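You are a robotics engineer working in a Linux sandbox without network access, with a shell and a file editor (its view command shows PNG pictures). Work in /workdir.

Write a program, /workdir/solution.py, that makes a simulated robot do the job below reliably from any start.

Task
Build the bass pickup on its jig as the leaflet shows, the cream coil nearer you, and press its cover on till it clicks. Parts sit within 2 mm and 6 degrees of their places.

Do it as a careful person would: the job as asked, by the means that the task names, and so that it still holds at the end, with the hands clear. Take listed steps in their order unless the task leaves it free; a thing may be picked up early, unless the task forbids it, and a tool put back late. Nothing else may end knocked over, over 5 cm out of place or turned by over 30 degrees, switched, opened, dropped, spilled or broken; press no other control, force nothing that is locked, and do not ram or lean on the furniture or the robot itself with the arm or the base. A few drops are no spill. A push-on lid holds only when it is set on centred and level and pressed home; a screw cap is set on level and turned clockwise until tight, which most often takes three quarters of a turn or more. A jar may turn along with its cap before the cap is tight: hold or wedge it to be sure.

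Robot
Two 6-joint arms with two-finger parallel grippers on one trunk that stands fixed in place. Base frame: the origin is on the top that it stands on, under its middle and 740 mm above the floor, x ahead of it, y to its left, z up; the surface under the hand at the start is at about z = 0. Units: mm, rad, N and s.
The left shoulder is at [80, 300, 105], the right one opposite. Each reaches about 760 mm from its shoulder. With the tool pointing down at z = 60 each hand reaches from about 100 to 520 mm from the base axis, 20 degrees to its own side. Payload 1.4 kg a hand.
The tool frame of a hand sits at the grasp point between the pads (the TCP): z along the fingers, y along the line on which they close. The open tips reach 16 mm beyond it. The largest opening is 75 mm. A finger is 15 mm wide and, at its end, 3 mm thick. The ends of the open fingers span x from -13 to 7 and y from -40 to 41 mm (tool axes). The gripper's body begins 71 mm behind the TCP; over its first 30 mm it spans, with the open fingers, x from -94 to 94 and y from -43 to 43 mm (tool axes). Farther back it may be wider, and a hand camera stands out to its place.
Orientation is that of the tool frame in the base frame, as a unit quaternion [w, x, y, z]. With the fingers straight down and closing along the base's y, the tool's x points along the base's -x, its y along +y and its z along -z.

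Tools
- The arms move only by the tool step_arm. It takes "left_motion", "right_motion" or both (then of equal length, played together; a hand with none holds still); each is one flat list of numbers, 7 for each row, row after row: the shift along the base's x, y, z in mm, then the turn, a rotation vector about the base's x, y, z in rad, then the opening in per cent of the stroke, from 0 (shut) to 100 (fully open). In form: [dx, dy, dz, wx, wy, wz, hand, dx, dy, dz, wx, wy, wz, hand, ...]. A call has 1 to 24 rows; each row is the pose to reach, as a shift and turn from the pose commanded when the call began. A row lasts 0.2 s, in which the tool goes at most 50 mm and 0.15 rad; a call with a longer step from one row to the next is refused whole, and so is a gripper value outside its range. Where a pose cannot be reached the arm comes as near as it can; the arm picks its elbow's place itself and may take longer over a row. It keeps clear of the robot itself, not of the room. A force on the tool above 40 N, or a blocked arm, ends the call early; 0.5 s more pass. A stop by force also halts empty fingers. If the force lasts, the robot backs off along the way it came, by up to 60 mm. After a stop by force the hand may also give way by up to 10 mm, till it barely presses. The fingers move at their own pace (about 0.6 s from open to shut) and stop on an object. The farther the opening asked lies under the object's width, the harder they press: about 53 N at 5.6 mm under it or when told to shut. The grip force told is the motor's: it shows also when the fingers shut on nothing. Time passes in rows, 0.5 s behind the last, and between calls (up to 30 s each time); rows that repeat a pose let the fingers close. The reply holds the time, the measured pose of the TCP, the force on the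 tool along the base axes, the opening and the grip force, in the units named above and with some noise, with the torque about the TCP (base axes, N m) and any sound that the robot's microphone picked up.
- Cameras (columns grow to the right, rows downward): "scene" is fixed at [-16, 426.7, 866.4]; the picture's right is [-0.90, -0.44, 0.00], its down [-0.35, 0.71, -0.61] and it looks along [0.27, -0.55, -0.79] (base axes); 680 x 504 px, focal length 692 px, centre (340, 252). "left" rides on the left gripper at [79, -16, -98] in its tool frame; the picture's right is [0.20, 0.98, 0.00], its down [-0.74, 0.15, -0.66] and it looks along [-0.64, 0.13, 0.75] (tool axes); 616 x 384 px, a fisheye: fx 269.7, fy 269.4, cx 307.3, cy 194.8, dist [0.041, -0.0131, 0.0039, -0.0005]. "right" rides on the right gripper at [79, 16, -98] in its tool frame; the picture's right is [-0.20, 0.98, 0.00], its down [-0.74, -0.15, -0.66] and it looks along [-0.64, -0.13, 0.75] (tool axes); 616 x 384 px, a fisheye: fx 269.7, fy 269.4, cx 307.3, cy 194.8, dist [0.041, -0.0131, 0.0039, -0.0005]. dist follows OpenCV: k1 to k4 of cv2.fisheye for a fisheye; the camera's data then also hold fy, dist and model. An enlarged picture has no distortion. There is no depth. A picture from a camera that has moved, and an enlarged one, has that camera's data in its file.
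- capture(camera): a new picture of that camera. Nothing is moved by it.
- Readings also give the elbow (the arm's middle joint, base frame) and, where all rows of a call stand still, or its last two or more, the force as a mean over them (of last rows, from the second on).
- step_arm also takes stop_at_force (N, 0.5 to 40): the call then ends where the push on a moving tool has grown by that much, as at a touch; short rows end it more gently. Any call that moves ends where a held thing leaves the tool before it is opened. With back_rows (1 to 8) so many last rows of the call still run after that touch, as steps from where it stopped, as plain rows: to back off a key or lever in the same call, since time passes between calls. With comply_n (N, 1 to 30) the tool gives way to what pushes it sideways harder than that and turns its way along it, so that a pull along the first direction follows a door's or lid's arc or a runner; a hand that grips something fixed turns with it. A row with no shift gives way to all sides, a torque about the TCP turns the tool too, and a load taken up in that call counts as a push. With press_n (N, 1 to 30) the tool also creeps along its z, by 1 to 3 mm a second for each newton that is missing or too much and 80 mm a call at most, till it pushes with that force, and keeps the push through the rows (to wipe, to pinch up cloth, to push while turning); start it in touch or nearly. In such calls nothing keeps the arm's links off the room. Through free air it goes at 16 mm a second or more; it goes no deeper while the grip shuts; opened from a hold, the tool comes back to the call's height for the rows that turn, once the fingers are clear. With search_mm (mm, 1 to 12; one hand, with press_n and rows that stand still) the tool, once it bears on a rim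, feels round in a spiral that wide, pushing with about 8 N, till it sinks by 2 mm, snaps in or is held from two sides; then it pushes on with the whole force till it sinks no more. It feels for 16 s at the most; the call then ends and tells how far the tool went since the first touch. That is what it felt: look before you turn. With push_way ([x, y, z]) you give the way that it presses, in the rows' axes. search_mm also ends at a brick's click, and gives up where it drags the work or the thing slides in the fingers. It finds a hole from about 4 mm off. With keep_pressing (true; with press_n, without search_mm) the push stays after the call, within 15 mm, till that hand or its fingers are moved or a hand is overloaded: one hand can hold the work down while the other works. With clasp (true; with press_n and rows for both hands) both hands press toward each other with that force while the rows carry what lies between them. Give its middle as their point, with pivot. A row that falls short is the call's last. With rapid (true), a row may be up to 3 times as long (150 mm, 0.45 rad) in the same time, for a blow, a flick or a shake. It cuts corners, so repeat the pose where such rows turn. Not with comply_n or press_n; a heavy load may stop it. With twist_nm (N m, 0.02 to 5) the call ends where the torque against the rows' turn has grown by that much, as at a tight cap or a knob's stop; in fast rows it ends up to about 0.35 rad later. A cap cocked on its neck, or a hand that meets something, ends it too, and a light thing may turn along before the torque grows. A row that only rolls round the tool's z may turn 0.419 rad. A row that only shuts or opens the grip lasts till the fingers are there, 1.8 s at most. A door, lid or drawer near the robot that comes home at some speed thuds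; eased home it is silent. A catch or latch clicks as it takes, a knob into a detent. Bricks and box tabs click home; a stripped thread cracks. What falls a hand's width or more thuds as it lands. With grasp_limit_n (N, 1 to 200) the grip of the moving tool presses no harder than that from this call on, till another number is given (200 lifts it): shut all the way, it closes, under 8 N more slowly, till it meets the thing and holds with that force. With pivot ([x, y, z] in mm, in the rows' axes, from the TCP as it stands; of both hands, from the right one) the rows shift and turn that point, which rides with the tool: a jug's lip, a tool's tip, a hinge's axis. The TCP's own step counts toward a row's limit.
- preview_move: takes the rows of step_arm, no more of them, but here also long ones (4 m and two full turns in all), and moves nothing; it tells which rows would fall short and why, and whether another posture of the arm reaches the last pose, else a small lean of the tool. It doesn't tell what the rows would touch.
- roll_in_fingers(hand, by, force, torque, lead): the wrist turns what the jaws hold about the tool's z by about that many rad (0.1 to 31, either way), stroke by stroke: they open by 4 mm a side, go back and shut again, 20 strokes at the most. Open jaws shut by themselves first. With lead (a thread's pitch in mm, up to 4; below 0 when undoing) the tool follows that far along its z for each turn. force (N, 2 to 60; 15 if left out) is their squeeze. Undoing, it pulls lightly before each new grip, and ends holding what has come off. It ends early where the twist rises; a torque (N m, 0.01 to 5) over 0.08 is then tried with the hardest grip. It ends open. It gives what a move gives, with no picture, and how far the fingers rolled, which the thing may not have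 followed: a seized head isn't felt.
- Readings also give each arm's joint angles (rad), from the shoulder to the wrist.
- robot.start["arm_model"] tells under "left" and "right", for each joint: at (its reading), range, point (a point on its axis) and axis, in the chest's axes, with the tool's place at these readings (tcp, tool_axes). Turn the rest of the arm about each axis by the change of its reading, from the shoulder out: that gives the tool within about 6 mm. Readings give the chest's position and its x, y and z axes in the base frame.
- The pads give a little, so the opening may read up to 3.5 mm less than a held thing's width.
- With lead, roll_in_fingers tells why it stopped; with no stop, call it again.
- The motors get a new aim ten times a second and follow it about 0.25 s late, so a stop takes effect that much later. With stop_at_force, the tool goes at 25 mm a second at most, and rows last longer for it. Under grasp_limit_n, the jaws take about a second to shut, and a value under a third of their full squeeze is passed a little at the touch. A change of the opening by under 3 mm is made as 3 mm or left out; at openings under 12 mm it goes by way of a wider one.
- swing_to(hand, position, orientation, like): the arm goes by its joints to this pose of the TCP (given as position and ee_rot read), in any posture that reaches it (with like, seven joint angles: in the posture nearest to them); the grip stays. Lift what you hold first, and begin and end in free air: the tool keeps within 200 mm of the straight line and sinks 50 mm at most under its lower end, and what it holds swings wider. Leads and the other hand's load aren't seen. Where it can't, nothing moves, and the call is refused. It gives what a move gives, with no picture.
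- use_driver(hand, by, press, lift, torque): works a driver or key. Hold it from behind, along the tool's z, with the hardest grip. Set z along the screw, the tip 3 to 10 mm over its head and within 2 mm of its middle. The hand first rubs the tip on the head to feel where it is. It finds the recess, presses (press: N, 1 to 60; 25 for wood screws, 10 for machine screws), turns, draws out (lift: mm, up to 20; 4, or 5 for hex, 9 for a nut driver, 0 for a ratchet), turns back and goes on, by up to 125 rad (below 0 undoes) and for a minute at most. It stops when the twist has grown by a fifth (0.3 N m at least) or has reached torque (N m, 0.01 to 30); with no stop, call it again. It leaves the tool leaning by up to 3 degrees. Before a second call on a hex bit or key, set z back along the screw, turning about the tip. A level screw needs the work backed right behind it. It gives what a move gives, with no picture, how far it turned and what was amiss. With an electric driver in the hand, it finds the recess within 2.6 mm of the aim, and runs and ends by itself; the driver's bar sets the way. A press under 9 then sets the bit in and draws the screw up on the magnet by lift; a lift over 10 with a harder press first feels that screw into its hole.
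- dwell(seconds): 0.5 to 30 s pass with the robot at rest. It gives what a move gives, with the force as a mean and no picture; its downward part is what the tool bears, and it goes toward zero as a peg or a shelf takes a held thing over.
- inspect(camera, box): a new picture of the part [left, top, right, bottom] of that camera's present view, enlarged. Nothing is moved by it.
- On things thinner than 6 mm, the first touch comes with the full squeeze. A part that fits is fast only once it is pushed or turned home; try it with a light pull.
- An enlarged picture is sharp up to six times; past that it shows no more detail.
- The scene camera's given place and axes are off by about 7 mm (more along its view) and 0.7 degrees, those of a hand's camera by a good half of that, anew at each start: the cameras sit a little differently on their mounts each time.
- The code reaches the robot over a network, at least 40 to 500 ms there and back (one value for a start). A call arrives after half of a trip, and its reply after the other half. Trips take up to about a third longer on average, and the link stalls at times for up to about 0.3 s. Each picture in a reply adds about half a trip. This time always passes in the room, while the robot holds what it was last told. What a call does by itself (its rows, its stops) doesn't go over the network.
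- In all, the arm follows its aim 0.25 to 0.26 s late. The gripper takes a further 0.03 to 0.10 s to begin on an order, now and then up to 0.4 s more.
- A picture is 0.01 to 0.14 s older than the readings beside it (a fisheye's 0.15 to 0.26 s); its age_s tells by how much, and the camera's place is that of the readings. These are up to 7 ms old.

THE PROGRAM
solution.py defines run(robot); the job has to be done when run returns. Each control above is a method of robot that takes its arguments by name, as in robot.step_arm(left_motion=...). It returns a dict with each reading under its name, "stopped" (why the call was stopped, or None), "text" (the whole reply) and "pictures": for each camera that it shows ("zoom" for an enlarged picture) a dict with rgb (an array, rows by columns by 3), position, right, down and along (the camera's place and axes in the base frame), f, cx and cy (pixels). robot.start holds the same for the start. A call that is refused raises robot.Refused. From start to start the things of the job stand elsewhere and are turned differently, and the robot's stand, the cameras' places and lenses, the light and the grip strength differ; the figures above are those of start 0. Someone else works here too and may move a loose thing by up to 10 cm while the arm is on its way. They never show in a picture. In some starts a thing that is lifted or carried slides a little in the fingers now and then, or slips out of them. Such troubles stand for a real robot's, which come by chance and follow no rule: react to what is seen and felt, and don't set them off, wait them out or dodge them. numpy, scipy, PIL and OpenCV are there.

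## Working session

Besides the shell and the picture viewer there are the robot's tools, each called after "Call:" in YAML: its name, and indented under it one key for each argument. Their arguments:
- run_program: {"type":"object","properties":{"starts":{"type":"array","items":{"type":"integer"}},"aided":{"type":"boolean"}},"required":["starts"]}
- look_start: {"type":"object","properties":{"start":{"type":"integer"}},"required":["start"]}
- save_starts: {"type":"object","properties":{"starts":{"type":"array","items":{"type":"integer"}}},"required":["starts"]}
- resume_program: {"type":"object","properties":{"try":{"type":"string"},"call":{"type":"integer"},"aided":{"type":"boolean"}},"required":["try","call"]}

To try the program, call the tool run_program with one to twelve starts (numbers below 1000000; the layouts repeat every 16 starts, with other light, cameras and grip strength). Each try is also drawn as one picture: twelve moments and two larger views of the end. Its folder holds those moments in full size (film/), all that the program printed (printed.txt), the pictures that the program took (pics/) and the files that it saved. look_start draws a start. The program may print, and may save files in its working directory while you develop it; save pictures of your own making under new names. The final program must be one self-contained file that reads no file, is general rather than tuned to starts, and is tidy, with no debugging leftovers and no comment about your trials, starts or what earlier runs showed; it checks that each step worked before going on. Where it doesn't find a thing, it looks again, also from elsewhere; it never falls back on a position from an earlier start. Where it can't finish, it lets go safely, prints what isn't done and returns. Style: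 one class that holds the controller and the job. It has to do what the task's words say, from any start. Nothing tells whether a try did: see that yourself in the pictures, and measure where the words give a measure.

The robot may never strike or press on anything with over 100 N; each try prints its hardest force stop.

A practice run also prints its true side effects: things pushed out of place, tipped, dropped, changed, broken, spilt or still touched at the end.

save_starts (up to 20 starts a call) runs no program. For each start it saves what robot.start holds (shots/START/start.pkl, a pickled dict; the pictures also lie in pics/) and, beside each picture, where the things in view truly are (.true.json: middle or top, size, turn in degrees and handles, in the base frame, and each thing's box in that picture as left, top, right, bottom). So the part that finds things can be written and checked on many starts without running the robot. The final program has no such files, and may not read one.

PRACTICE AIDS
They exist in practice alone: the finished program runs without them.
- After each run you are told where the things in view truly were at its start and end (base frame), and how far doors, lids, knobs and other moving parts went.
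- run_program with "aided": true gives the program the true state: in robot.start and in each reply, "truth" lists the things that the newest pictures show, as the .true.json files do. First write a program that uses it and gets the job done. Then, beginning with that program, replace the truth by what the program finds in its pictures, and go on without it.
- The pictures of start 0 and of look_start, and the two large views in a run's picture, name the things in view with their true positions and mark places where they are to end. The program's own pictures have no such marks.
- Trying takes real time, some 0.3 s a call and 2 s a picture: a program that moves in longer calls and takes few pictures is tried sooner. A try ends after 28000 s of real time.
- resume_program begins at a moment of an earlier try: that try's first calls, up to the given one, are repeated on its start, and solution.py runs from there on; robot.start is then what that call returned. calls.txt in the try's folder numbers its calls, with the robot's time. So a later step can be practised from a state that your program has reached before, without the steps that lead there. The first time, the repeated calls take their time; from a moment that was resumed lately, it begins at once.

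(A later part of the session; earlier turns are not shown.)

View /workdir/start0/pics/000_scene.png

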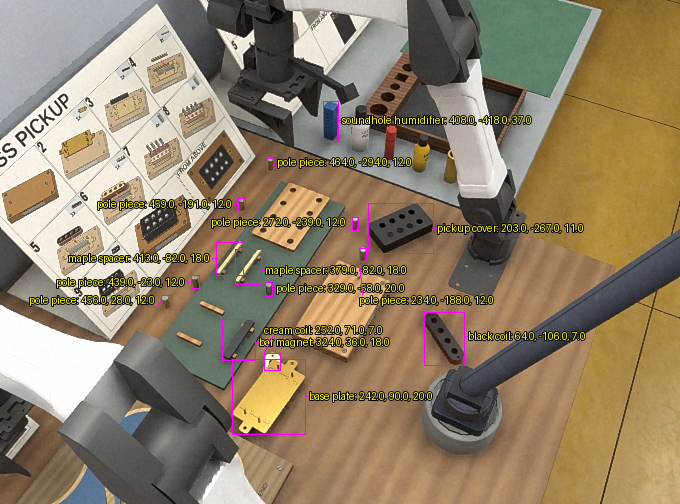

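```bash
cd /workdir; ls runs; grep -v '  fit' runs/016_start81/notes.txt | cut -c1-170 | head -230
```

```text
002_start1
003_start4
005_start8
006_start8
007_start1
007_start17
007_start4
008_start3
009_start32
009_start33
009_start34
009_start35
009_start36
009_start37
009_start38
009_start39
010_start40
010_start41
010_start42
010_start43
010_start44
010_start45
010_start46
010_start47
011_start33
011_start40
011_start46
012_start0
013_start49
013_start56
014_start49
014_start56
015_start65
015_start67
015_start70
015_start72
015_start74
015_start77
016_start81
016_start83
016_start86
016_start90
017_start81
38 fingers 0.99
40 fingers 1.00
42 fingers 0.97
42 cal 10 [-0.1   0.4   0.62  0.34 -0.99] [-0.48  3.59 -3.77] [ 263.29 -133.63] 0.97
42 mat 7478.52 268 [ 411.9 -134. ]
42 found plate [ 161.31 -194.31    0.94    0.73] [ 173.49 -172.      0.48    0.07]
42 found cover [ 184.25 -338.19    0.27    0.65] [ 170.27 -325.28   -0.51    0.23]
42 found black coil [131.45 -39.24   1.3    0.65] [121.86 -55.65   1.87   0.24]
42 found cream coil [291.61 -22.16   1.66   0.76] [309.85 -26.19  -0.04   0.2 ]
42 found magnet [372.13 -14.88  14.65   0.69] [ 521.85 -242.51   19.52    0.32]
42 found spacer [ 460.63 -134.96   15.33    0.71] [ 426.3  -134.     15.95    0.7 ] [309.89 245.78  15.67   0.41]
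42 poles 185,-59,12:0.65 372,-357,12:0.65 313,-277,12:0.57 392,80,12:0.52 499,-187,12:0.51 496,-219,12:0.49 505,-118,12:0.47 493,-363,12:0.45 224,117,12:0.28 104,-390,12:
42 == plate [ 161.31 -194.31    0.94] 0.59 58.00
42 plan 3.76 9.46 61.22 70 0.62
44 track 0.98
46 track 0.99
48 down [0.73 0.33 0.33] [2.  1.6 3.8]
49 grip 53.00 41.20
49 grasp [ 0.   -0.12 -0.   -0.05  0.    0.43]
50 held 0.98 [-0.24 -0.11  0.07 -0.    0.    0.38]
53 held 0.97 [-0.02  0.01 -0.02  0.16  0.01 -0.02]
53 aim [ 5.6   1.1  38.92 -0.19 -0.28 -1.03] 6.22
55 held 0.98 [ 0.02  0.01 -0.03  0.18 -0.22 -0.07]
55 aim [-4.99 -0.91  8.85  0.37  0.22  0.34] 5.14
57 held 0.98 [-0.01  0.   -0.03  0.02 -0.09  0.02]
57 aim [-0.17 -0.78 10.48  0.01 -0.1   0.19] 0.94
59 at [-0.58 -0.02  0.88  0.09  0.15  0.1 ] [1.8 1.4 4.6]
60 held 0.98 [ 0.01  0.05 -0.   -0.09 -0.16  0.07]
60 HEIGHT 1.00 [1.8 1.4 4.6]
63 SEAT [ 0.5   0.15  0.68 -0.74  0.28  0.18] 0.59 1.27 [0.98 0.98 0.98 0.66]
69 press 8 [-0.14 -0.14  1.38] [-1.   1.2  9. ]
71 SEAT [ 0.35  0.07  0.44 -0.18  0.24  0.15] 0.42 0.72 [0.99 0.99 0.99 0.76]
71 == magnet [372.13 -14.88  14.65] 0.16 119.00
71 plan 0.27 0.16 89.74 28 0.00
74 track 0.95
76 track 0.98
78 felt 0.01 [2.  3.2 2.9]
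82 down [-0.3  -0.67 -0.06] [-2.7 -2.8 -0.6]
83 grip 11.20 29.00
83 grasp [ 0.   -0.16  0.    0.14  0.   -0.03]
84 held 1.00 [-1.38 -0.12  0.03  0.22  0.03  0.08]
87 held 0.97 [ 0.02 -0.03  0.01  0.07  0.04 -0.07]
87 aim [ 0.84  5.37 37.66  0.77  0.18  0.1 ] 5.28
89 held 0.95 [ 0.    0.01  0.   -0.01  0.03 -0.03]
89 aim [-0.14 -0.67  5.88 -0.45 -0.04  0.05] 0.72
90 stands 1.79
92 held 0.91 [-0.01  0.04 -0.02 -0.06  0.04 -0.03]
95 HEIGHT 1.84 [-0.2 -0.5  4.1]
97 held 1.00 [-0.28  0.01 -0.06  0.04 -0.07  0.03]
97 aim [ 0.18  2.14  5.32 -0.29 -0.33  0.07] 2.14
99 held 1.00 [ 0.02  0.01 -0.03  0.05 -0.04  0.02]
99 aim [ 0.52  0.53  5.72  0.16 -0.05 -0.02] 0.52
100 stands -0.54
102 held 0.99 [ 0.15 -0.02 -0.01  0.02  0.12  0.09]
105 HEIGHT 0.30 [1.  0.  3.2]
111 SEAT [ 0.47 -0.19  0.71  0.24 -0.49 -0.16] 0.49 1.03 [0.95 0.93 0.88 0.85]
111 == spacer [ 460.63 -134.96   15.33] 1.41 189.20
111 plan 0.51 1.41 -90.23 21.00 0.00
113 track 1.00
115 track 1.00
117 felt -0.15 [3.  0.2 2.8]
121 down [ 0.16 -0.19  0.3 ] [-0.1  0.2  0.9]
122 grip 4.10 36.60
122 grasp [ 0.   -0.66  0.   -0.01 -0.   -0.12]
123 held 1.00 [ 1.08 -0.18  0.03  0.3   0.    0.25]
127 held 1.00 [-0.    0.01 -0.01 -0.01 -0.02 -0.02]
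127 aim [-2.68  2.46 37.01  0.09  0.4  -0.52] 2.76
129 held 1.00 [-0.   -0.01 -0.    0.02 -0.03  0.  ]
129 aim [ 2.18  0.45  7.35 -0.22 -0.49  0.5 ] 2.21
131 held 1.00 [ 0.   -0.   -0.    0.01 -0.02 -0.01]
131 aim [ 0.79 -0.21  5.7  -0.09 -0.14  0.08] 0.80
132 stands 1.29
134 held 0.87 [-0.16  0.01 -0.02 -0.   -0.03 -0.01]
137 HEIGHT 0.31 [1.  0.1 4.8]
143 SEAT [-0.13 -0.02 -0.6   1.85  0.88  0.13] 0.14 1.20 [0.88 0.85 0.83 0.85]
143 == spacer [ 426.3  -134.     15.95] 1.05 245.00
143 plan 0.56 1.05 89.72 21.00 0.00
145 track 1.00
147 track 0.84
149 felt -0.66 [-2.6 -1.6 -0.5]
153 down [ 0.34 -0.01  0.81] [-0.5 -1.1  0.2]
154 down [ 0.33  0.01 -0.48] [-1.  -0.3  0.5]
155 grip 4.10 37.70
155 grasp [ 0.    0.42  0.   -0.07  0.    0.37]
156 held 1.00 [-0.26 -0.18  0.02  0.3  -0.03  0.25]
159 held 1.00 [-0.05 -0.04  0.    0.07 -0.03  0.02]
159 aim [-2.31 -1.01 37.52 -0.31 -0.01  0.09] 2.31
161 held 0.91 [ 0.03  0.01 -0.    0.   -0.03  0.01]
161 aim [ 1.39 -1.52  6.59 -0.18 -0.18  0.09] 1.64
163 held 0.91 [ 0.01  0.   -0.01  0.   -0.03  0.01]
163 aim [-0.01 -0.45  6.14  0.02 -0.32 -0.19] 0.61
164 stands 1.84
166 held 0.91 [-0.05 -0.   -0.01  0.02 -0.03  0.  ]
169 HEIGHT 0.01 [-1.  -1.7  2.2]
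175 SEAT [ 0.26  0.04  0.35  1.39  0.6  -0.24] 0.27 0.77 [0.89 0.89 0.88 0.83]
175 == black coil [131.45 -39.24   1.3 ] 0.46 297.40
175 plan 0.08 0.46 60.00 38 0.00
177 track 1.00
179 track 0.97
181 down [-0.16 -0.57  0.61] [ 0.4 -0.5  0.5]
182 grip 20.70 32.60
182 grasp [ 0.   -0.36  0.    0.02  0.   -0.32]
183 held 1.00 [ 0.88 -0.07  0.29  0.08 -0.11 -0.25]
186 held 0.93 [-0.04 -0.01  0.02 -0.09  0.01  0.  ]
186 aim [-2.69  0.22 30.38 -0.17 -0.04 -0.35] 2.78
188 held 0.97 [ 0.   -0.01  0.06 -0.07  0.02  0.01]
188 aim [ 1.27 -0.25 11.27 -0.11  0.    0.17] 1.29
190 held 0.97 [-0.02  0.01  0.02  0.01  0.02  0.  ]
190 aim [ 1.04  0.92  9.99 -0.03  0.07  0.22] 1.08
192 at [-0.33 -0.03  0.5  -0.19 -0.09 -0.11] [1.3 1.6 3.6]
193 held 0.99 [-0.03 -0.    0.03  0.02  0.04  0.03]
193 HEIGHT 0.82 [1.3 1.6 3.6]
196 SEAT [ 0.36 -0.13  0.67 -0.48  0.14  0.03] 0.37 0.87 [0.95 0.95 0.67 0.58]
196 == cream coil [291.61 -22.16   1.66] 0.42 326.90
196 plan 1.70 0.42 164.64 38 3.15
199 track 1.00
201 track 0.97
203 felt -1.88 [-1.2 -0.8  4.1]
207 down [-0.3  -1.16  1.62] [-0.8  0.   0.8]
208 down [ 0.65  0.24 -1.5 ] [0.6 0.5 0.3]
209 down [ 0.09  0.07 -0.69] [-0.7 -0.3 -1.1]
210 grip 20.40 31.00
210 grasp [ 0.   -0.36  0.   -0.08  0.    0.37]
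211 held 0.97 [-1.77  0.06  1.84 -0.07 -0.19  0.14]
214 held 0.99 [ 0.   -0.    0.01  0.01  0.03  0.02]
214 aim [-0.02  1.68 29.77 -0.12  0.18  0.8 ] 2.08
216 held 1.00 [-0.01  0.02  0.01  0.09  0.01 -0.01]
216 aim [ 0.97 -0.54 10.62 -0.45 -0.12 -0.31] 1.01
218 held 1.00 [-0.02  0.01  0.02  0.05  0.02 -0.  ]
218 aim [-0.4   0.2  10.36  0.12 -0.05 -0.33] 0.48
220 at [-0.2  -0.19  3.72  0.04  0.36 -0.01] [0.5 1.  4.5]
221 held 1.00 [-0.02  0.02  0.02  0.07  0.03  0.01]
221 HEIGHT 3.87 [0.5 1.  4.5]
224 SEAT [ 0.48  0.04  0.8   0.9   0.17 -0.41] 0.56 1.11 [0.99 0.99 0.99 0.67]
229 press 8 [1.23 0.86 1.65] [0.  0.7 8.2]
231 SEAT [ 0.55  0.01  0.35  0.78  0.06 -0.34] 0.62 0.55 [0.99 0.99 0.98 0.47]
231 == pole [185.9 -59.    0. ] 0.00 379.80
231 plan 1.74 0.00 165.00 25.50 3.25
233 track 0.89
235 track 0.82
237 down [ 0.86  0.09 -0.5 ] [-0.1  0.9  0.3]
238 grip 8.20 41.40
238 grasp [-0.    0.88  0.    0.2   0.   -0.  ]
239 held 0.70 [ 0.36 -0.01 -0.02 -0.01 -0.01 -0.  ]
242 held 0.81 [-0.79 -0.14  0.72  0.32  1.13 -0.  ]
242 aim [-1.2  -1.45 35.92  0.63  1.24  0.48] 1.27
244 held 0.84 [ 0.01 -0.06  0.01  0.11 -0.   -0.  ]
244 aim [ 0.17  0.03 24.25  0.13  0.19 -0.47] 0.21
246 at [-1.27 -0.42 15.89  0.01  0.42  0.1 ] [1.3 0.4 5. ]
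247 held 0.85 [ 0.02 -0.   -0.    0.05 -0.02 -0.  ]
247 stands 2.50
247 HEIGHT 16.50 [1.3 0.4 5. ]
249 held 0.53 [ 1.22  0.02 -0.02  0.02 -0.04  0.  ]
249 aim [ 0.2   0.82 23.62  0.36 -0.03  0.06] 1.03
251 held 0.67 [-1.73 -0.03  0.01 -0.02  0.   -0.  ]
251 aim [-3.31 -1.07 22.57 -0.28  0.21  0.03] 3.38
253 held 0.62 [-0.01  0.01  0.   -0.08  0.   -0.  ]
253 aim [ 0.76  0.93 24.15  0.03 -0.27 -0.05] 1.14
255 at [-0.43  0.19  6.34 -0.08  0.3  -0.05] [1.4 0.4 4.8]
256 held 0.92 [ 1.63 -0.01  0.    0.08  0.01 -0.  ]
256 HEIGHT 6.45 [1.4 0.4 4.8]
259 SEAT [-0.07  0.03  0.45 -0.02 -0.03 -0.  ] 0.07 0.45 [0.61 0.55 0.37 0.51]
259 == pole [ 372.9 -357.     0. ] 0.00 429.50
259 plan 2.09 0.00 45.00 25.50 3.25
261 track 0.81
263 track 0.77
265 down [ 0.61 -1.73 -0.93] [-0.1 -0.2  0.9]
266 down [ 0.2  -0.94 -1.2 ] [ 0.1 -0.6  0.4]
267 down [ 0.88  0.94 -0.03] [-1.7  0.  -0.4]
268 grip 8.20 44.90
268 grasp [ 0.    0.64  0.    0.18 -0.    0.22]
269 held 0.82 [-1.87 -0.1   0.01  0.12  3.02  0.  ]
272 held 0.67 [-0.06 -0.03 -0.01  0.12  0.01  0.  ]
272 aim [ 0.41 -2.4  37.34  0.7   0.24  0.66] 2.14
274 held 0.86 [ 0.3  -0.06  1.13 -0.1  -3.29 -0.  ]
274 aim [-1.56 -1.23 24.03 -0.51 -3.23 -0.26] 1.71
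276 held 0.74 [ 0.03 -0.   -0.    0.04 -0.02 -0.  ]
276 aim [ 1.29  0.32 23.36  0.12 -0.41 -0.44] 1.28
278 at [-0.41 -0.34  2.64  0.02 -0.06  0.24] [1.7 0.5 5. ]
279 held 0.77 [ 1.5  -0.01 -0.    0.09  0.01 -0.  ]
279 HEIGHT 2.86 [1.7 0.5 5. ]
282 SEAT [-0.1   0.   -0.4  -0.   -0.06  0.  ] 0.10 0.41 [0.61 0.44 0.28 0.3 ]
282 == pole [ 313.9 -277.     0. ] 0.00 463.70
282 plan 2.08 0.00 0.00 25.50 3.25
284 track 0.93
286 track 0.74
288 down [-0.98 -0.47 -0.38] [0.5 0.2 1.2]
289 grip 8.20 44.40
289 grasp [ 0.   -0.67  0.   -0.39  0.    0.16]
290 held 0.63 [-0.12 -0.04 -0.    0.02 -0.01 -0.  ]
293 held 0.79 [-0.45 -0.1   1.36 -0.08 -1.34 -0.  ]
293 aim [ 1.36 -0.03 36.96  0.91 -1.53  0.57] 1.35
295 held 0.79 [-0.   -0.02 -0.   -0.02 -0.    0.  ]
295 aim [-1.66 -2.26 23.16 -0.43  0.26 -0.09] 2.05
297 held 0.79 [-0.02 -0.   -0.   -0.02  0.01  0.  ]
297 aim [-0.31 -0.08 23.87 -0.04 -0.09 -0.19] 0.39
299 at [-0.3   0.48  3.82 -0.15  0.02 -0.08] [-0.2 -1.1  3.1]
300 held 0.82 [ 1.22  0.03  0.16 -0.29 -1.26 -0.  ]
300 HEIGHT 4.15 [-0.2 -1.1  3.1]
303 SEAT [-0.17  0.02 -0.49 -0.01 -0.09  0.  ] 0.17 0.50 [0.68 0.45 0.38 0.41]
303 == pole [392.9  80.    0. ] 0.00 494.10
303 plan 3.15 10.00 165.00 25.50 4.33
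305 track 0.77
307 track 0.86
309 down [-0.04  0.46  0.37] [-1.9 -1.9 -0.3]
310 grip 8.20 44.50
310 grasp [ 0.    1.89  0.    0.78  0.   -0.08]
311 held 0.88 [-2.36 -0.02  0.75  0.29  2.65 -0.  ]
314 held 0.75 [ 0.05 -0.03  0.01  0.23  0.02 -0.  ]
314 aim [ 1.01 -2.63 33.8   0.42 -0.06  0.4 ] 2.35
316 held 0.88 [ 0.97 -0.09  0.01  0.15  0.01 -0.  ]
316 aim [ 1.59  0.83 24.5   0.77 -0.19 -0.52] 1.57
318 held 0.79 [-0.09 -0.06  0.55 -0.17 -2.46 -0.  ]
318 aim [ 0.15  0.64 23.43 -0.3  -2.46  0.03] 0.92
320 at [ 0.34  0.34  3.37  0.05 -0.28 -0.12] [0.6 0.5 1. ]
321 held 0.75 [-1.37  0.02 -0.   -0.13  0.01 -0.  ]
321 HEIGHT 3.74 [0.6 0.5 1. ]
324 SEAT [-0.21 -0.05  1.69  0.04 -0.12  0.  ] 0.21 1.70 [0.59 0.6  0.32 0.47]
324 SETBACK the pole does not show in its seat
324 == pole [ 499.9 -187.     0. ] 0.00 531.50
324 plan 2.08 0.00 90.00 25.50 3.25
326 track 0.86
328 track 0.70
330 down [-0.51 -0.85 -2.9 ] [ 3.3  1.1 -0.1]
331 down [-0.05  1.16 -0.73] [ 0.2  0.2 -0.9]
332 down [0.33 1.85 0.65] [-0.5  0.4 -0.9]
333 down [ 0.06 -0.16  0.5 ] [ 0.7 -0.4 -0.5]
334 grip 8.20 44.10
334 grasp [ 0.   -0.34  0.   -0.1  -0.   -0.02]
335 held 0.87 [ 0.82 -0.01  2.2  -0.11 -0.75  0.  ]
```

```bash
cd /workdir; nproc; grep -n -B7 'jig does not show' runs/016_start*/notes.txt | cut -c1-150 | head -70; grep -h SETBACK runs/016_start*/notes.txt | sed 's/^[0-9]* //; s/[0-9.]* mm/X/g' | sort | uniq -c; grep -l search_mm runs/*/calls.txt
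```

```text
2
runs/016_start83/notes.txt-875-473 held 0.91 [-0.03  0.02  0.01 -0.01  0.01  0.  ]
runs/016_start83/notes.txt-876-473   fit build 0.48 347
runs/016_start83/notes.txt-877-473   fit black coil 0.56 93 [-0.01  0.21  0.   -0.   -0.    0.03]
runs/016_start83/notes.txt-878-473 HEIGHT 27.60 [0.5 0.9 3.8]
runs/016_start83/notes.txt-879-475   fit pole 0.92 21 [ 0.01  0.01  0.01 -0.    0.    0.  ]
runs/016_start83/notes.txt-880-475 held 0.92 [ 0.01  0.01  0.01 -0.    0.    0.  ]
runs/016_start83/notes.txt-881-475   fit build 0.34 342
runs/016_start83/notes.txt:882:475 SETBACK the jig does not show where it was
--
runs/016_start90/notes.txt-1691-702   fit pole 0.52 20 [-1.41  0.02 -0.01 -0.12 -0.02  0.  ]
runs/016_start90/notes.txt-1692-702   fit pole 0.56 18 [ 1.23  0.01 -0.01 -0.03 -0.04 -0.  ]
runs/016_start90/notes.txt-1693-702   fit pole 0.36 17 [ 2.44 -0.   -0.01  0.01 -0.02 -0.  ]
runs/016_start90/notes.txt-1694-702   fit pole 0.67 16 [ 2.14  0.01 -0.19  0.07 -4.29  0.  ]
runs/016_start90/notes.txt-1695-702   fit pole 0.67 16 [ 2.15  0.01 -0.19  0.07 -4.3   0.  ]
runs/016_start90/notes.txt-1696-702 held 0.75 [ 0.02  0.02 -0.01  0.03  0.    0.  ]
runs/016_start90/notes.txt-1697-702   fit build 0.39 626
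runs/016_start90/notes.txt:1698:702 SETBACK the jig does not show where it was
      1 SETBACK the cream coil slipped out of the fingers
      1 SETBACK the fingers did not close on the pole
      2 SETBACK the jig does not show where it was
      1 SETBACK the plate is not where it was seen
     20 SETBACK the pole does not go into its seat
      3 SETBACK the pole does not show in its seat
      1 SETBACK the pole is X beside and X over its seat
      4 SETBACK the pole is not where it was seen
      1 SETBACK the pole slipped out of the fingers
      1 SETBACK the spacer does not go into its seat
      1 SETBACK the spacer does not show in its seat
      1 SETBACK the spacer does not show in the fingers
      4 SETBACK the spacer is X beside and X over its seat
      1 SETBACK the spacer is not where it was seen
```

```bash
cd /workdir; grep -v '  fit' runs/016_start83/notes.txt | awk '/== pole/{f=1} f' | cut -c1-130 | head -150
```

```text
359 == pole [ 170.9 -322.9    0. ] 0.00 572.00
359 plan 3.02 10.00 45.00 25.50 4.33
361 track 0.81
363 track 0.74
365 down [0.04 0.19 0.23] [-0.2 -0.6  0.4]
366 grip 8.10 39.10
366 grasp [ 0.    0.46  0.    0.17 -0.    0.19]
367 held 0.79 [-0.66  0.01 -1.33  0.18  3.6  -0.  ]
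370 held 0.67 [ 0.   -0.04  0.    0.08  0.01 -0.  ]
370 aim [ 1.87  1.69 34.67  0.3  -1.05  0.89] 2.40
372 held 0.65 [-0.06  0.02 -0.01 -0.04  0.   -0.  ]
372 aim [-1.4  -0.61 23.15 -0.35  0.31 -0.7 ] 1.15
374 held 0.67 [ 0.02 -0.01 -0.    0.01  0.01  0.  ]
374 aim [-0.16  0.23 23.87  0.19  0.15 -0.18] 0.35
376 at [ 0.47  0.06  0.74  0.3  -0.2  -0.06] [3.4 1.6 6. ]
377 held 0.88 [-3.33 -0.   -0.    0.01 -0.    0.  ]
377 HEIGHT 1.39 [3.4 1.6 6. ]
380 SEAT [ 0.04 -0.    0.16 -0.    0.02  0.  ] 0.04 0.16 [0.67 0.41 0.49 0.33]
380 == pole [ 326.9 -315.9    0. ] 0.00 603.80
380 plan 2.14 0.00 -30.00 25.50 3.25
382 track 0.81
384 track 0.68
386 down [-0.16  0.19 -0.93] [0.7 0.3 1. ]
387 down [-0.29  0.16 -0.73] [ 0.7 -0.3 -0.5]
388 down [ 0.5   0.27 -0.46] [-1.3  0.1 -0.9]
389 grip 8.10 37.10
389 grasp [-0.   -0.15  0.    0.09  0.   -0.07]
390 held 0.68 [ 0.06  0.04  0.   -0.03 -0.01 -0.  ]
393 held 0.81 [-0.02  0.11 -0.01 -0.02  0.04 -0.  ]
393 aim [-1.14  1.28 35.92  0.84 -0.63 -0.09] 1.49
395 held 0.83 [ 0.03  0.01  0.   -0.01  0.   -0.  ]
395 aim [ 1.05 -1.02 23.6  -0.44 -0.1  -0.07] 1.23
397 held 0.71 [ 0.    0.02 -0.01  0.02 -0.01 -0.  ]
397 aim [-0.02 -0.07 23.49 -0.04 -0.03 -0.01] 0.16
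399 at [-0.91 -0.22  1.54  0.08  0.19 -0.02] [-1.3 -1.8  4.6]
400 held 0.85 [-1.83  0.01 -0.01 -0.06 -0.   -0.  ]
400 HEIGHT 2.18 [-1.3 -1.8  4.6]
403 SEAT [-0.12 -0.    0.13  0.02 -0.07  0.  ] 0.12 0.14 [0.64 0.47 0.42 0.51]
403 == pole [ 214.9 -182.9    0. ] 0.00 637.10
403 plan 2.07 0.00 -75.00 25.50 3.25
405 track 0.86
407 track 0.73
409 down [ 0.5  -0.41 -0.25] [-0.8 -0.4  1. ]
410 grip 8.10 40.10
410 grasp [ 0.   -0.56  0.    0.06 -0.    0.3 ]
411 held 0.69 [-0.71  0.01  0.04 -0.    0.08  0.  ]
414 held 0.86 [ 0.16 -0.14  0.91  0.06 -2.14 -0.  ]
414 aim [ 0.13 -0.33 37.17  0.43 -2.2  -1.01] 0.48
416 held 0.86 [ 0.04 -0.02 -0.   -0.01 -0.   -0.  ]
416 aim [ 0.94  0.29 23.47  0.08 -0.57  0.77] 1.22
418 held 0.86 [-0.03 -0.03 -0.01 -0.01  0.01  0.  ]
418 aim [-0.46 -0.41 23.42 -0.25  0.17 -0.06] 0.27
420 at [-0.55  0.18  2.54  0.19 -0.18 -0.07] [1.1 0.3 5.6]
421 held 0.83 [-1.    0.02  0.01 -0.15  0.01  0.  ]
421 HEIGHT 3.11 [1.1 0.3 5.6]
424 SEAT [ 0.04  0.01  0.21 -0.01  0.02  0.  ] 0.04 0.21 [0.71 0.49 0.31 0.53]
424 == pole [204.9 -23.9   0. ] 0.00 669.90
424 plan 3.10 0.00 180.00 25.50 3.25
427 track 0.76
429 track 0.71
431 down [-0.07 -0.44 -0.23] [0.9 0.5 1. ]
432 grip 8.10 39.20
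432 grasp [ 0.   -0.24  0.    0.01  0.   -0.08]
433 held 0.73 [-0.09 -0.   -0.02  0.03 -0.01  0.  ]
437 held 0.88 [-1.89 -0.12  2.53  0.1  -1.18 -0.  ]
437 aim [-1.99 -0.31 39.39  0.36 -1.86 -0.  ] 1.69
439 held 0.80 [ 0.02  0.01 -0.   -0.01  0.01 -0.  ]
439 aim [-0.55  0.28 23.54 -0.48  0.09 -0.46] 0.36
441 at [-1.3   0.24 17.28 -0.01 -0.03 -0.13] [0.8 0.2 4.7]
442 held 0.75 [ 0.04 -0.01 -0.   -0.02 -0.02  0.  ]
442 stands 0.90
442 HEIGHT 18.10 [0.8 0.2 4.7]
444 held 0.72 [ 0.04  0.   -0.02  0.03 -0.07  0.  ]
444 aim [-0.55  0.43 21.38  0.02 -0.28  0.05] 0.42
446 held 0.80 [ 0.03  0.   -0.02  0.03 -0.07  0.  ]
446 aim [-0.31  0.31 23.51  0.18 -0.11 -0.09] 0.30
448 at [-0.03  0.39  5.3   0.08  0.12  0.02] [-1.2 -0.1  1.9]
449 held 0.67 [-0.06  0.01 -0.02 -0.07 -0.   -0.  ]
449 HEIGHT 5.90 [-1.2 -0.1  1.9]
452 SEAT [ 0.16 -0.04 -0.39  0.02  0.09 -0.  ] 0.16 0.40 [0.58 0.39 0.38 0.32]
452 SETBACK the pole does not show in its seat
452 == pole [ 281.79 -195.49    4.75] 90.00 720.10
452 plan 26.56 35.00 75.00 17.50 9.75
454 track 0.67
456 track 0.68
458 down [0.32 0.39 0.79] [-0.7  0.5  0. ]
459 down [ 0.01 -0.79 -0.53] [-0.8  0.3  0.2]
460 grip 8.10 33.30
460 grasp [ 0.    0.11  0.   -0.04 -0.   -0.08]
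461 held 0.74 [-0.76  0.03 -1.6   0.24  1.89 -0.  ]
464 held 0.93 [-0.22 -0.01  0.02  0.09 -0.06 -0.  ]
464 aim [-1.28  3.25 34.39  0.31 -0.54 -0.79] 3.88
466 held 1.00 [-0.07  0.02  0.01 -0.11 -0.02 -0.  ]
466 aim [-2.35 -1.22 27.13  0.11  1.11  0.7 ] 2.64
468 held 0.92 [-0.05  0.04  0.   -0.13  0.    0.  ]
468 aim [-1.27 -0.9  27.1  -0.05  0.87  0.23] 1.51
470 held 0.92 [-0.02  0.04  0.   -0.05  0.02  0.  ]
470 aim [-1.63 -0.65 27.03 -0.53  1.16  0.01] 1.82
472 at [-1.48 -0.89 26.21  0.1   0.98 -0.05] [0.5 0.9 3.8]
473 held 0.91 [-0.03  0.02  0.01 -0.01  0.01  0.  ]
473 HEIGHT 27.60 [0.5 0.9 3.8]
475 held 0.92 [ 0.01  0.01  0.01 -0.    0.    0.  ]
475 SETBACK the jig does not show where it was
481 == pole [ 286.71 -173.89    2.99] 88.58 770.80
481 plan 27.67 42.00 75.22 17.50 6.50
484 track 0.62
486 track 0.64
488 down [-0.01 -0.09 -0.27] [-1.   1.   0.8]
489 grip 0.00 41.60
490 SETBACK the fingers did not close on the pole
490 == pole [ 410.9 -252.9    8. ] 0.00 781.20
490 plan 2.11 0.00 0.00 25.50 3.25
493 track 0.83
495 track 0.59
495 SETBACK the pole is not where it was seen
519 mat 7774.91 270 [ 449.9 -113.9]
519 found cover [ 317.51 -242.63   -2.21    0.76] [ 322.83 -224.31   -1.77    0.21]
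519 poles 289,-176,4:0.51 410,-252,20:0.47 402,-142,20:0.35 414,-354,12:0.27 217,166,12:0.21 -25,-248,4:0.14 -41,-130,12:0.14 -41,
519 == pole [ 283.9  -187.29    4.75] 90.00 825.70
519 plan 20.11 42.00 60.00 25.50 6.50
521 track 0.73
523 track 0.66
525 down [ 1.19 -0.31 -0.52] [-0.7 -1.1  1.5]
526 grip 7.90 38.10
526 grasp [-0.    0.82  0.   -0.21 -0.   -0.17]
527 held 0.64 [-0.32 -0.04 -0.12  0.07  0.9   0.  ]
529 !! stopped in row 20 (right hand): the held thing left the tool; the commanded pose is now the measured one stopped in row 20 
529 SETBACK the pole slipped out of the fingers
529 == pole [ 410.9 -252.9    8. ] 0.00 850.40
529 plan 2.12 0.00 -15.00 25.50 3.25
533 track 0.84
535 track 0.62
537 down [-0.21 -0.32 -0.13] [ 0.1 -0.2  0.6]
538 grip 8.10 37.40
538 grasp [ 0.   -0.11  0.    0.01 -0.    0.24]
539 held 0.81 [-0.   -0.01  0.01 -0.05  0.04  0.  ]
542 held 0.62 [ 0.09  0.    0.01 -0.01  0.02 -0.  ]
542 aim [-0.52 -0.12 36.49  0.59 -0.24  0.47] 0.27
544 held 0.67 [-0.03  0.   -0.   -0.02  0.03  0.  ]
544 aim [ 0.91  0.03 25.69 -0.12 -0.4  -0.34] 1.17
546 held 0.65 [ 0.03 -0.    0.   -0.04  0.02  0.  ]
546 aim [ 0.64 -0.21 25.52  0.06 -0.22 -0.02] 0.90
548 at [ 0.32 -0.63 24.68 -0.17  0.01 -0.02] [-1.4 -0.2  2.9]
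549 held 0.65 [3.22 0.   0.   0.06 0.01 0.  ]
549 HEIGHT 24.16 [-1.4 -0.2  2.9]
551 held 0.68 [-0.02 -0.   -0.    0.01  0.02 -0.  ]
551 aim [ 2.73 -0.29 24.08  0.17  0.05 -0.29] 3.00
553 held 0.77 [-0.92 -0.08 -0.43  0.07 -1.25  0.  ]
553 aim [ 1.4  -0.23 23.68  0.12 -1.58  0.02] 1.61
555 held 0.82 [-0.   -0.01 -0.    0.    0.01 -0.  ]
```

```bash
cd /workdir; python3 dev/show.py 016_83 -s400 -b150,200,450,500 367 372 377 400 437 439 546 549 551 468 473 475
```

```text
(no output)
```

View /workdir/v/s.png

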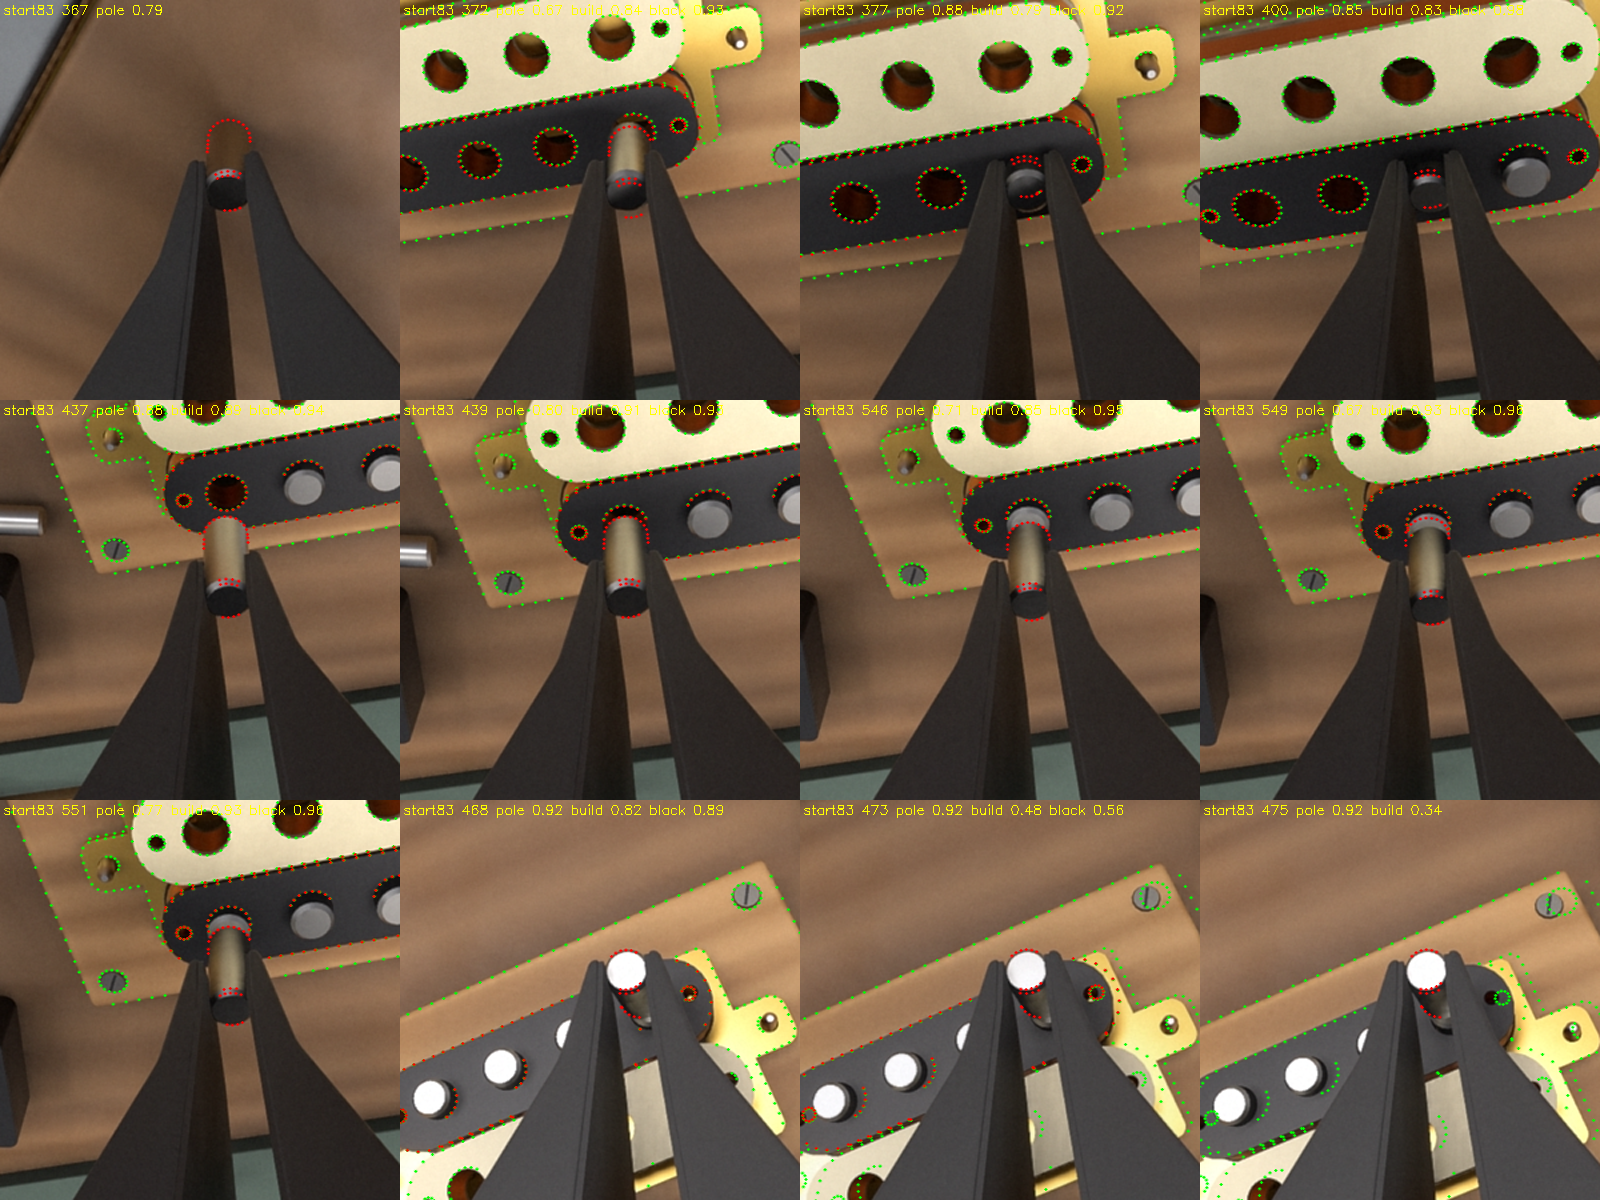

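```bash
cd /workdir; python3 dev/show.py 016_83 -s400 -b150,200,450,500 454 456 461 464 484 486 521 523 527 493 495 535; grep -n -A3 '^48[0-9] \|^47[6-9] ' runs/016_start83/calls.txt | cut -c1-100 | head -20
```

```text
476:476 758.3 s step_arm
477:477 762.5 s step_arm
478:478 765.1 s step_arm
479:479 767.4 s step_arm
480:480 769.2 s step_arm
481:481 770.8 s step_arm
482:482 773.3 s step_arm
483:483 774.4 s step_arm
484:484 774.5 s inspect
485:485 776.0 s step_arm
486:486 776.1 s inspect
487:487 777.4 s step_arm
488:488 778.6 s step_arm
489:489 780.0 s step_arm
490-490 781.2 s step_arm
491-491 784.7 s step_arm
492-492 788.2 s step_arm
```

View /workdir/v/s.png

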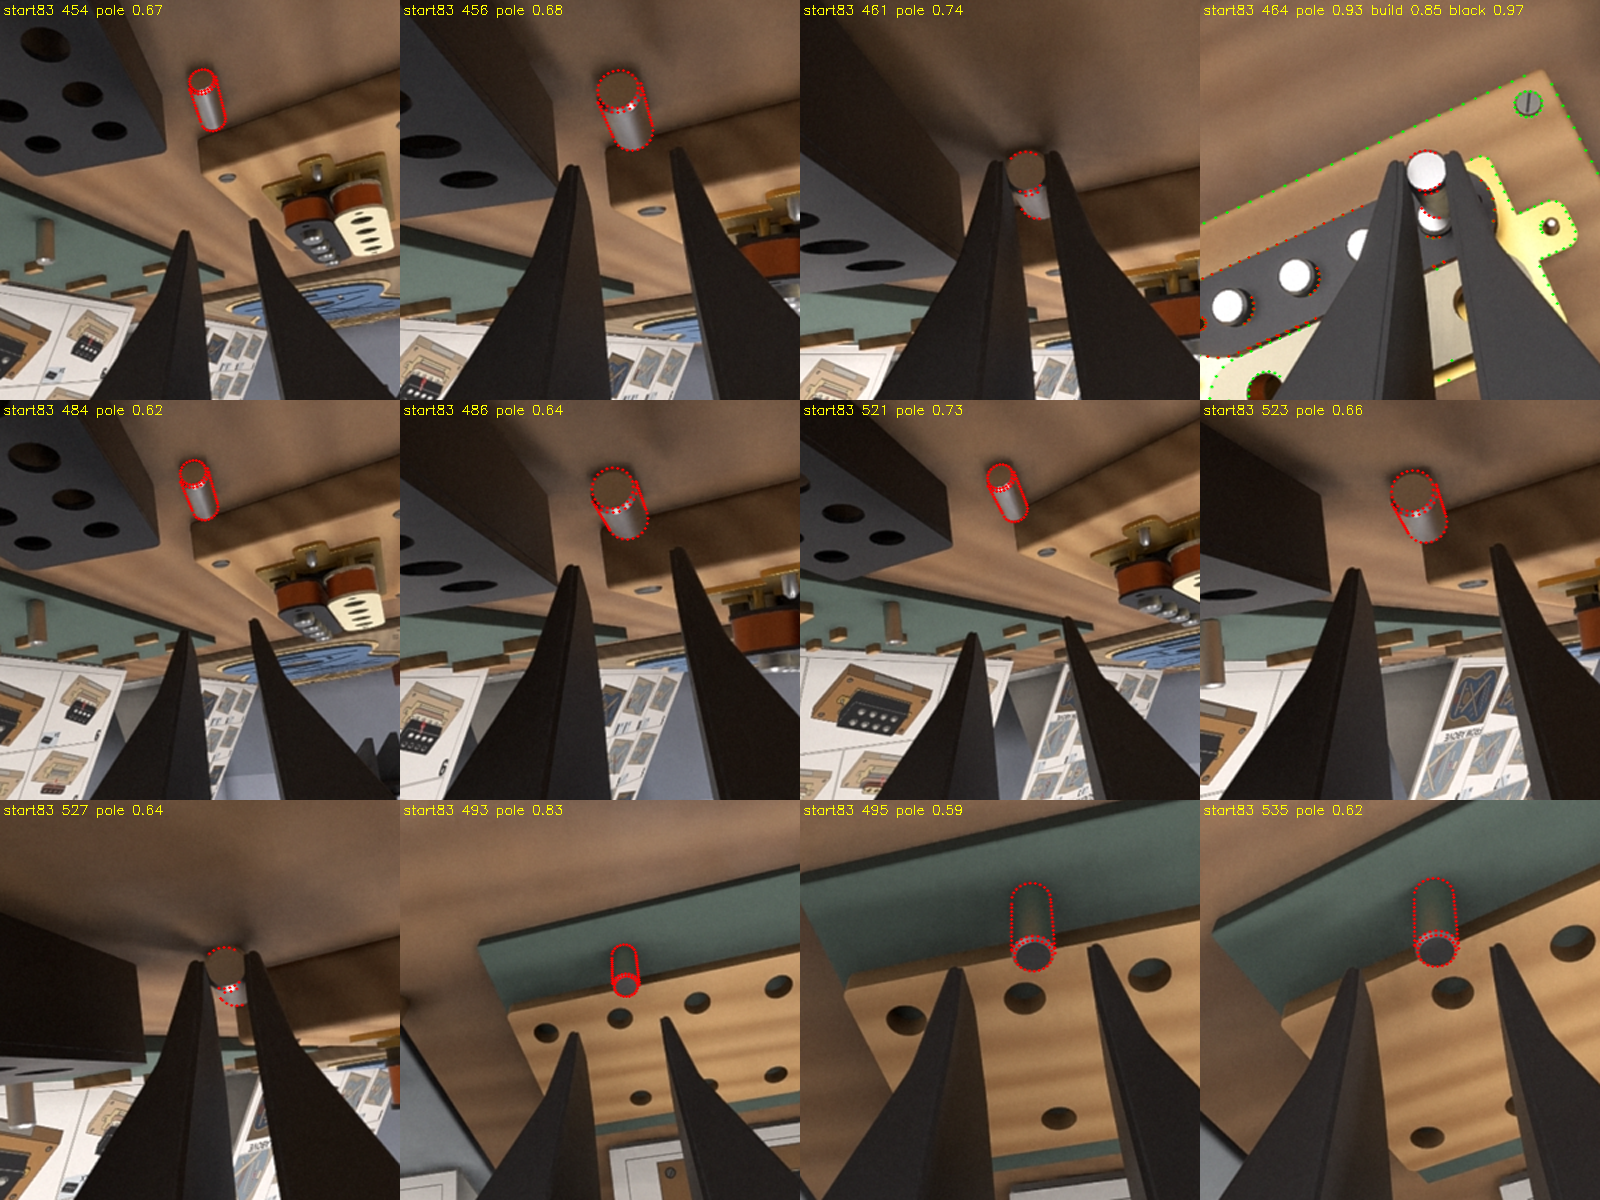

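```bash
cd /workdir; grep -v '  fit' runs/016_start*/notes.txt | grep -B14 'cream coil slipped' | cut -c1-170; grep -v '  fit' runs/016_start86/notes.txt | grep -B12 -A12 'plate is not where' | cut -c1-170; for s in 81 83 86 90; do grep -v '  fit' runs/016_start$s/notes.txt | grep -E 'HEIGHT|==|SEAT|SETB' | awk '/== magnet/{f=1} /== black/{f=0} f' | cut -c1-110; echo; done
```

```text
runs/016_start83/notes.txt:290 at [-0.19  0.08 -0.09 -0.16 -0.45 -0.08] [0.8 0.4 1.9]
runs/016_start83/notes.txt:291 held 0.99 [ 0.02 -0.01 -0.03  0.09  0.26  0.04]
runs/016_start83/notes.txt:291 HEIGHT 0.26 [0.8 0.4 1.9]
runs/016_start83/notes.txt:294 SEAT [-0.06 -0.37  0.14 -0.73  0.16 -0.04] 0.41 0.40 [0.97 0.97 0.5  0.37]
runs/016_start83/notes.txt:294 == cream coil [ 134.08 -150.27    1.67] 0.32 469.50
runs/016_start83/notes.txt:294 plan 1.70 0.32 35.88 38 3.15
runs/016_start83/notes.txt:296 track 1.00
runs/016_start83/notes.txt:298 track 1.00
runs/016_start83/notes.txt:300 felt 1.15 [-0.3 -0.3  0.8]
runs/016_start83/notes.txt:304 down [-0.1   0.45  0.55] [-0.2  1.1  0.3]
runs/016_start83/notes.txt:305 grip 20.50 31.80
runs/016_start83/notes.txt:305 grasp [-0.   -0.6   0.   -0.51  0.    0.1 ]
runs/016_start83/notes.txt:306 held 0.98 [ 4.18  0.11 -0.29 -0.16  0.37  0.1 ]
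runs/016_start83/notes.txt:307 !! stopped in row 2 (right hand): the held thing left the tool; the commanded pose is now the measured one stopped in row 2 (right hand): t
runs/016_start83/notes.txt:308 SETBACK the cream coil slipped out of the fingers
42 mat 6106.42 268 [ 422.1 -130. ]
42 found plate [448.38 -12.46  15.48   0.59] [ 294.38 -105.06   16.45    0.11]
42 found cover [  74.25 -102.65    1.81    0.66] [ 58.95 -91.56   2.21   0.2 ]
42 found black coil [319.89  40.51   2.71   0.63] [320.75  59.13   2.12   0.24]
42 found cream coil [ 197.83 -179.36    1.37    0.74] [ 188.55 -162.94    1.44    0.22]
42 found magnet [384.75 -12.66  12.22   0.65] [ 607.17 -409.45   17.31    0.25]
42 found spacer [ 471.17 -131.26   13.91    0.77] [ 437.11 -130.26   15.56    0.76] [ 543.3  -247.55   14.63    0.49]
42 poles 217,-89,12:0.70 180,-309,12:0.67 411,-371,12:0.62 280,-280,12:0.60 449,-384,12:0.56 332,-231,12:0.52 263,52,12:0.51 524,-160,12:0.38 112,-387,12:0.27 90,-452,12:
42 == plate [448.38 -12.46  15.48] 0.26 56.70
42 plan 1.67 9.95 89.21 70 0.62
44 track 0.97
46 track 0.44
46 SETBACK the plate is not where it was seen
72 mat 6070.17 268 [ 422.1 -130. ]
72 found plate [447.84 -12.79  15.5    0.59] [451.85  -7.56   8.21   0.3 ]
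72 found cover [  74.58 -103.28    2.18    0.68] [ 59.4  -92.29   2.37   0.2 ]
72 found black coil [319.77  39.59   1.86   0.67] [319.13  20.56   2.53   0.32]
72 found cream coil [ 197.89 -179.67    1.6     0.75] [ 188.48 -162.5     1.87    0.2 ]
72 found magnet [384.44 -13.32  12.98   0.68] [372.32 -23.01  14.5    0.24]
72 found spacer [ 437.09 -130.13   15.1     0.74] [ 470.67 -130.44   14.86    0.71] [ 543.22 -248.04   14.6     0.55]
72 poles 180,-309,12:0.73 216,-90,12:0.63 280,-280,12:0.60 411,-371,12:0.60 332,-232,12:0.51 263,51,12:0.50 449,-385,12:0.47 522,-162,12:0.43 545,-301,12:0.20 464,-101,20
72 == plate [447.84 -12.79  15.5 ] 0.49 117.80
72 plan 2.92 9.82 89.19 70 0.62
74 track 0.97
76 track 0.99
71 == magnet [372.13 -14.88  14.65] 0.16 119.00
95 HEIGHT 1.84 [-0.2 -0.5  4.1]
105 HEIGHT 0.30 [1.  0.  3.2]
111 SEAT [ 0.47 -0.19  0.71  0.24 -0.49 -0.16] 0.49 1.03 [0.95 0.93 0.88 0.85]
111 == spacer [ 460.63 -134.96   15.33] 1.41 189.20
137 HEIGHT 0.31 [1.  0.1 4.8]
143 SEAT [-0.13 -0.02 -0.6   1.85  0.88  0.13] 0.14 1.20 [0.88 0.85 0.83 0.85]
143 == spacer [ 426.3  -134.     15.95] 1.05 245.00
169 HEIGHT 0.01 [-1.  -1.7  2.2]
175 SEAT [ 0.26  0.04  0.35  1.39  0.6  -0.24] 0.27 0.77 [0.89 0.89 0.88 0.83]

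63 == magnet [404.29  -2.2   13.53] 0.97 103.70
89 HEIGHT -1.72 [ 0.7 -0.8  3.5]
95 SEAT [ 0.67 -0.24  0.77  0.31 -0.29 -0.17] 0.69 0.97 [0.91 0.91 0.89 0.89]
95 == spacer [ 498.76 -114.67   15.08] 1.90 153.60
122 HEIGHT -0.59 [-0.2 -0.4  5.6]
128 SEAT [ 0.49  0.23  0.07  1.92  0.19 -0.21] 0.50 0.26 [0.95 0.95 0.95 0.86]
128 == spacer [ 465.21 -115.85   14.77] 1.61 206.20
151 HEIGHT -0.30 [-0.9 -1.   3.9]
157 SEAT [ 0.16 -0.07  1.08  1.42 -0.96 -0.67] 0.47 1.71 [0.95 0.95 0.96 0.91]
157 SETBACK the spacer is 0.5 mm beside and 1.7 mm over its seat
157 == spacer [237.66 -83.03  21.18] 1.72 254.10
182 HEIGHT 0.25 [-0.2 -1.2  3.1]
188 SEAT [-0.49  0.6   0.66 -0.4   1.62 -0.39] 0.83 1.65 [0.82 0.86 0.87 0.87]
188 SETBACK the spacer is 0.8 mm beside and 1.6 mm over its seat
188 == spacer [238.32 -82.38  20.76] 1.68 302.30
192 SETBACK the spacer is not where it was seen
217 == spacer [240.54 -85.54  16.73] 0.69 346.20
233 SETBACK the spacer does not show in the fingers
238 == spacer [236.75 -88.57  23.96] 0.72 387.20
267 HEIGHT -0.89 [0.2 1.3 6.9]
273 SEAT [0.59 0.32 0.55 1.39 0.31 0.02] 0.59 0.79 [0.93 0.93 0.9  0.9 ]

91 == magnet [384.44 -13.32  12.98] 0.43 161.30
118 HEIGHT 0.61 [-1.3 -2.   2.8]
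124 SEAT [ 0.44  0.05  1.09 -0.14 -0.48 -0.11] 0.45 1.39 [0.94 0.96 0.94 0.95]
124 == spacer [ 437.09 -130.13   15.1 ] 1.05 211.50
150 HEIGHT 1.21 [0.5 0.1 3.5]
160 HEIGHT -0.00 [ 0.4 -0.5  3.9]
166 SEAT [ 0.16  0.18 -0.89  1.41  1.03  0.23] 0.33 1.57 [0.95 0.95 0.94 0.79]
166 == spacer [ 470.67 -130.44   14.86] 1.55 288.50
192 HEIGHT 0.34 [-0.3 -0.6  4.4]
198 SEAT [-0.34  0.17  1.34  0.1  -0.02  0.36] 0.39 1.36 [0.31 0.37 0.46 0.37]
198 SETBACK the spacer does not show in its seat
221 == spacer [ 260.86 -132.97   16.56] 0.38 376.80
250 HEIGHT -0.90 [-0.8  0.4  3.2]
256 SEAT [ 0.56 -0.06  1.08  0.9  -1.58 -0.66] 0.61 2.06 [0.9  0.94 0.93 0.88]
256 SETBACK the spacer is 0.6 mm beside and 2.1 mm over its seat
256 == spacer [ 254.63 -129.32   21.18] 1.83 446.00
281 HEIGHT 0.55 [0.9 1.2 4.9]
287 SEAT [-1.12  1.71  2.46 -1.4   1.27  0.13] 1.78 3.28 [0.87 0.81 0.86 0.9 ]
287 SETBACK the spacer is 1.8 mm beside and 3.3 mm over its seat
287 == spacer [ 256.42 -127.65   22.56] 1.90 494.20
310 HEIGHT 0.55 [1.2 0.8 4.6]
316 SEAT [ 0.61  0.26  0.98  0.94 -0.31 -0.05] 0.61 1.20 [0.92 0.94 0.94 0.94]

67 == magnet [372.1  -14.35  14.69] 0.32 124.20
93 HEIGHT 1.41 [-1.3 -1.5  2.7]
103 HEIGHT -1.08 [-1.4 -2.1  2.1]
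109 SEAT [ 0.42 -0.34  1.02  0.2  -0.65 -0.04] 0.43 1.44 [0.96 0.96 0.94 0.96]
109 == spacer [ 458.95 -131.83   17.15] 1.75 205.20
136 HEIGHT 1.92 [0.4 0.4 3.2]
146 HEIGHT 0.23 [-0.5  0.8  4.2]
152 SEAT [ 0.14  0.11  0.13  1.83  0.23 -0.02] 0.15 0.35 [0.95 0.95 0.95 0.92]
152 == spacer [ 425.56 -131.92   16.27] 1.05 289.80
179 HEIGHT 1.85 [1.  1.3 5.3]
189 HEIGHT 1.12 [1.2 1.1 3.4]
201 HEIGHT 1.99 [-1.2 -1.1  2.7]
202 SETBACK the spacer does not go into its seat
209 == spacer [ 424.53 -130.76   15.59] 2.39 417.80
238 HEIGHT 0.35 [2.1 1.2 5.3]
244 SEAT [0.74 0.15 0.62 1.08 0.78 0.03] 0.74 1.13 [0.81 0.86 0.81 0.77]
```

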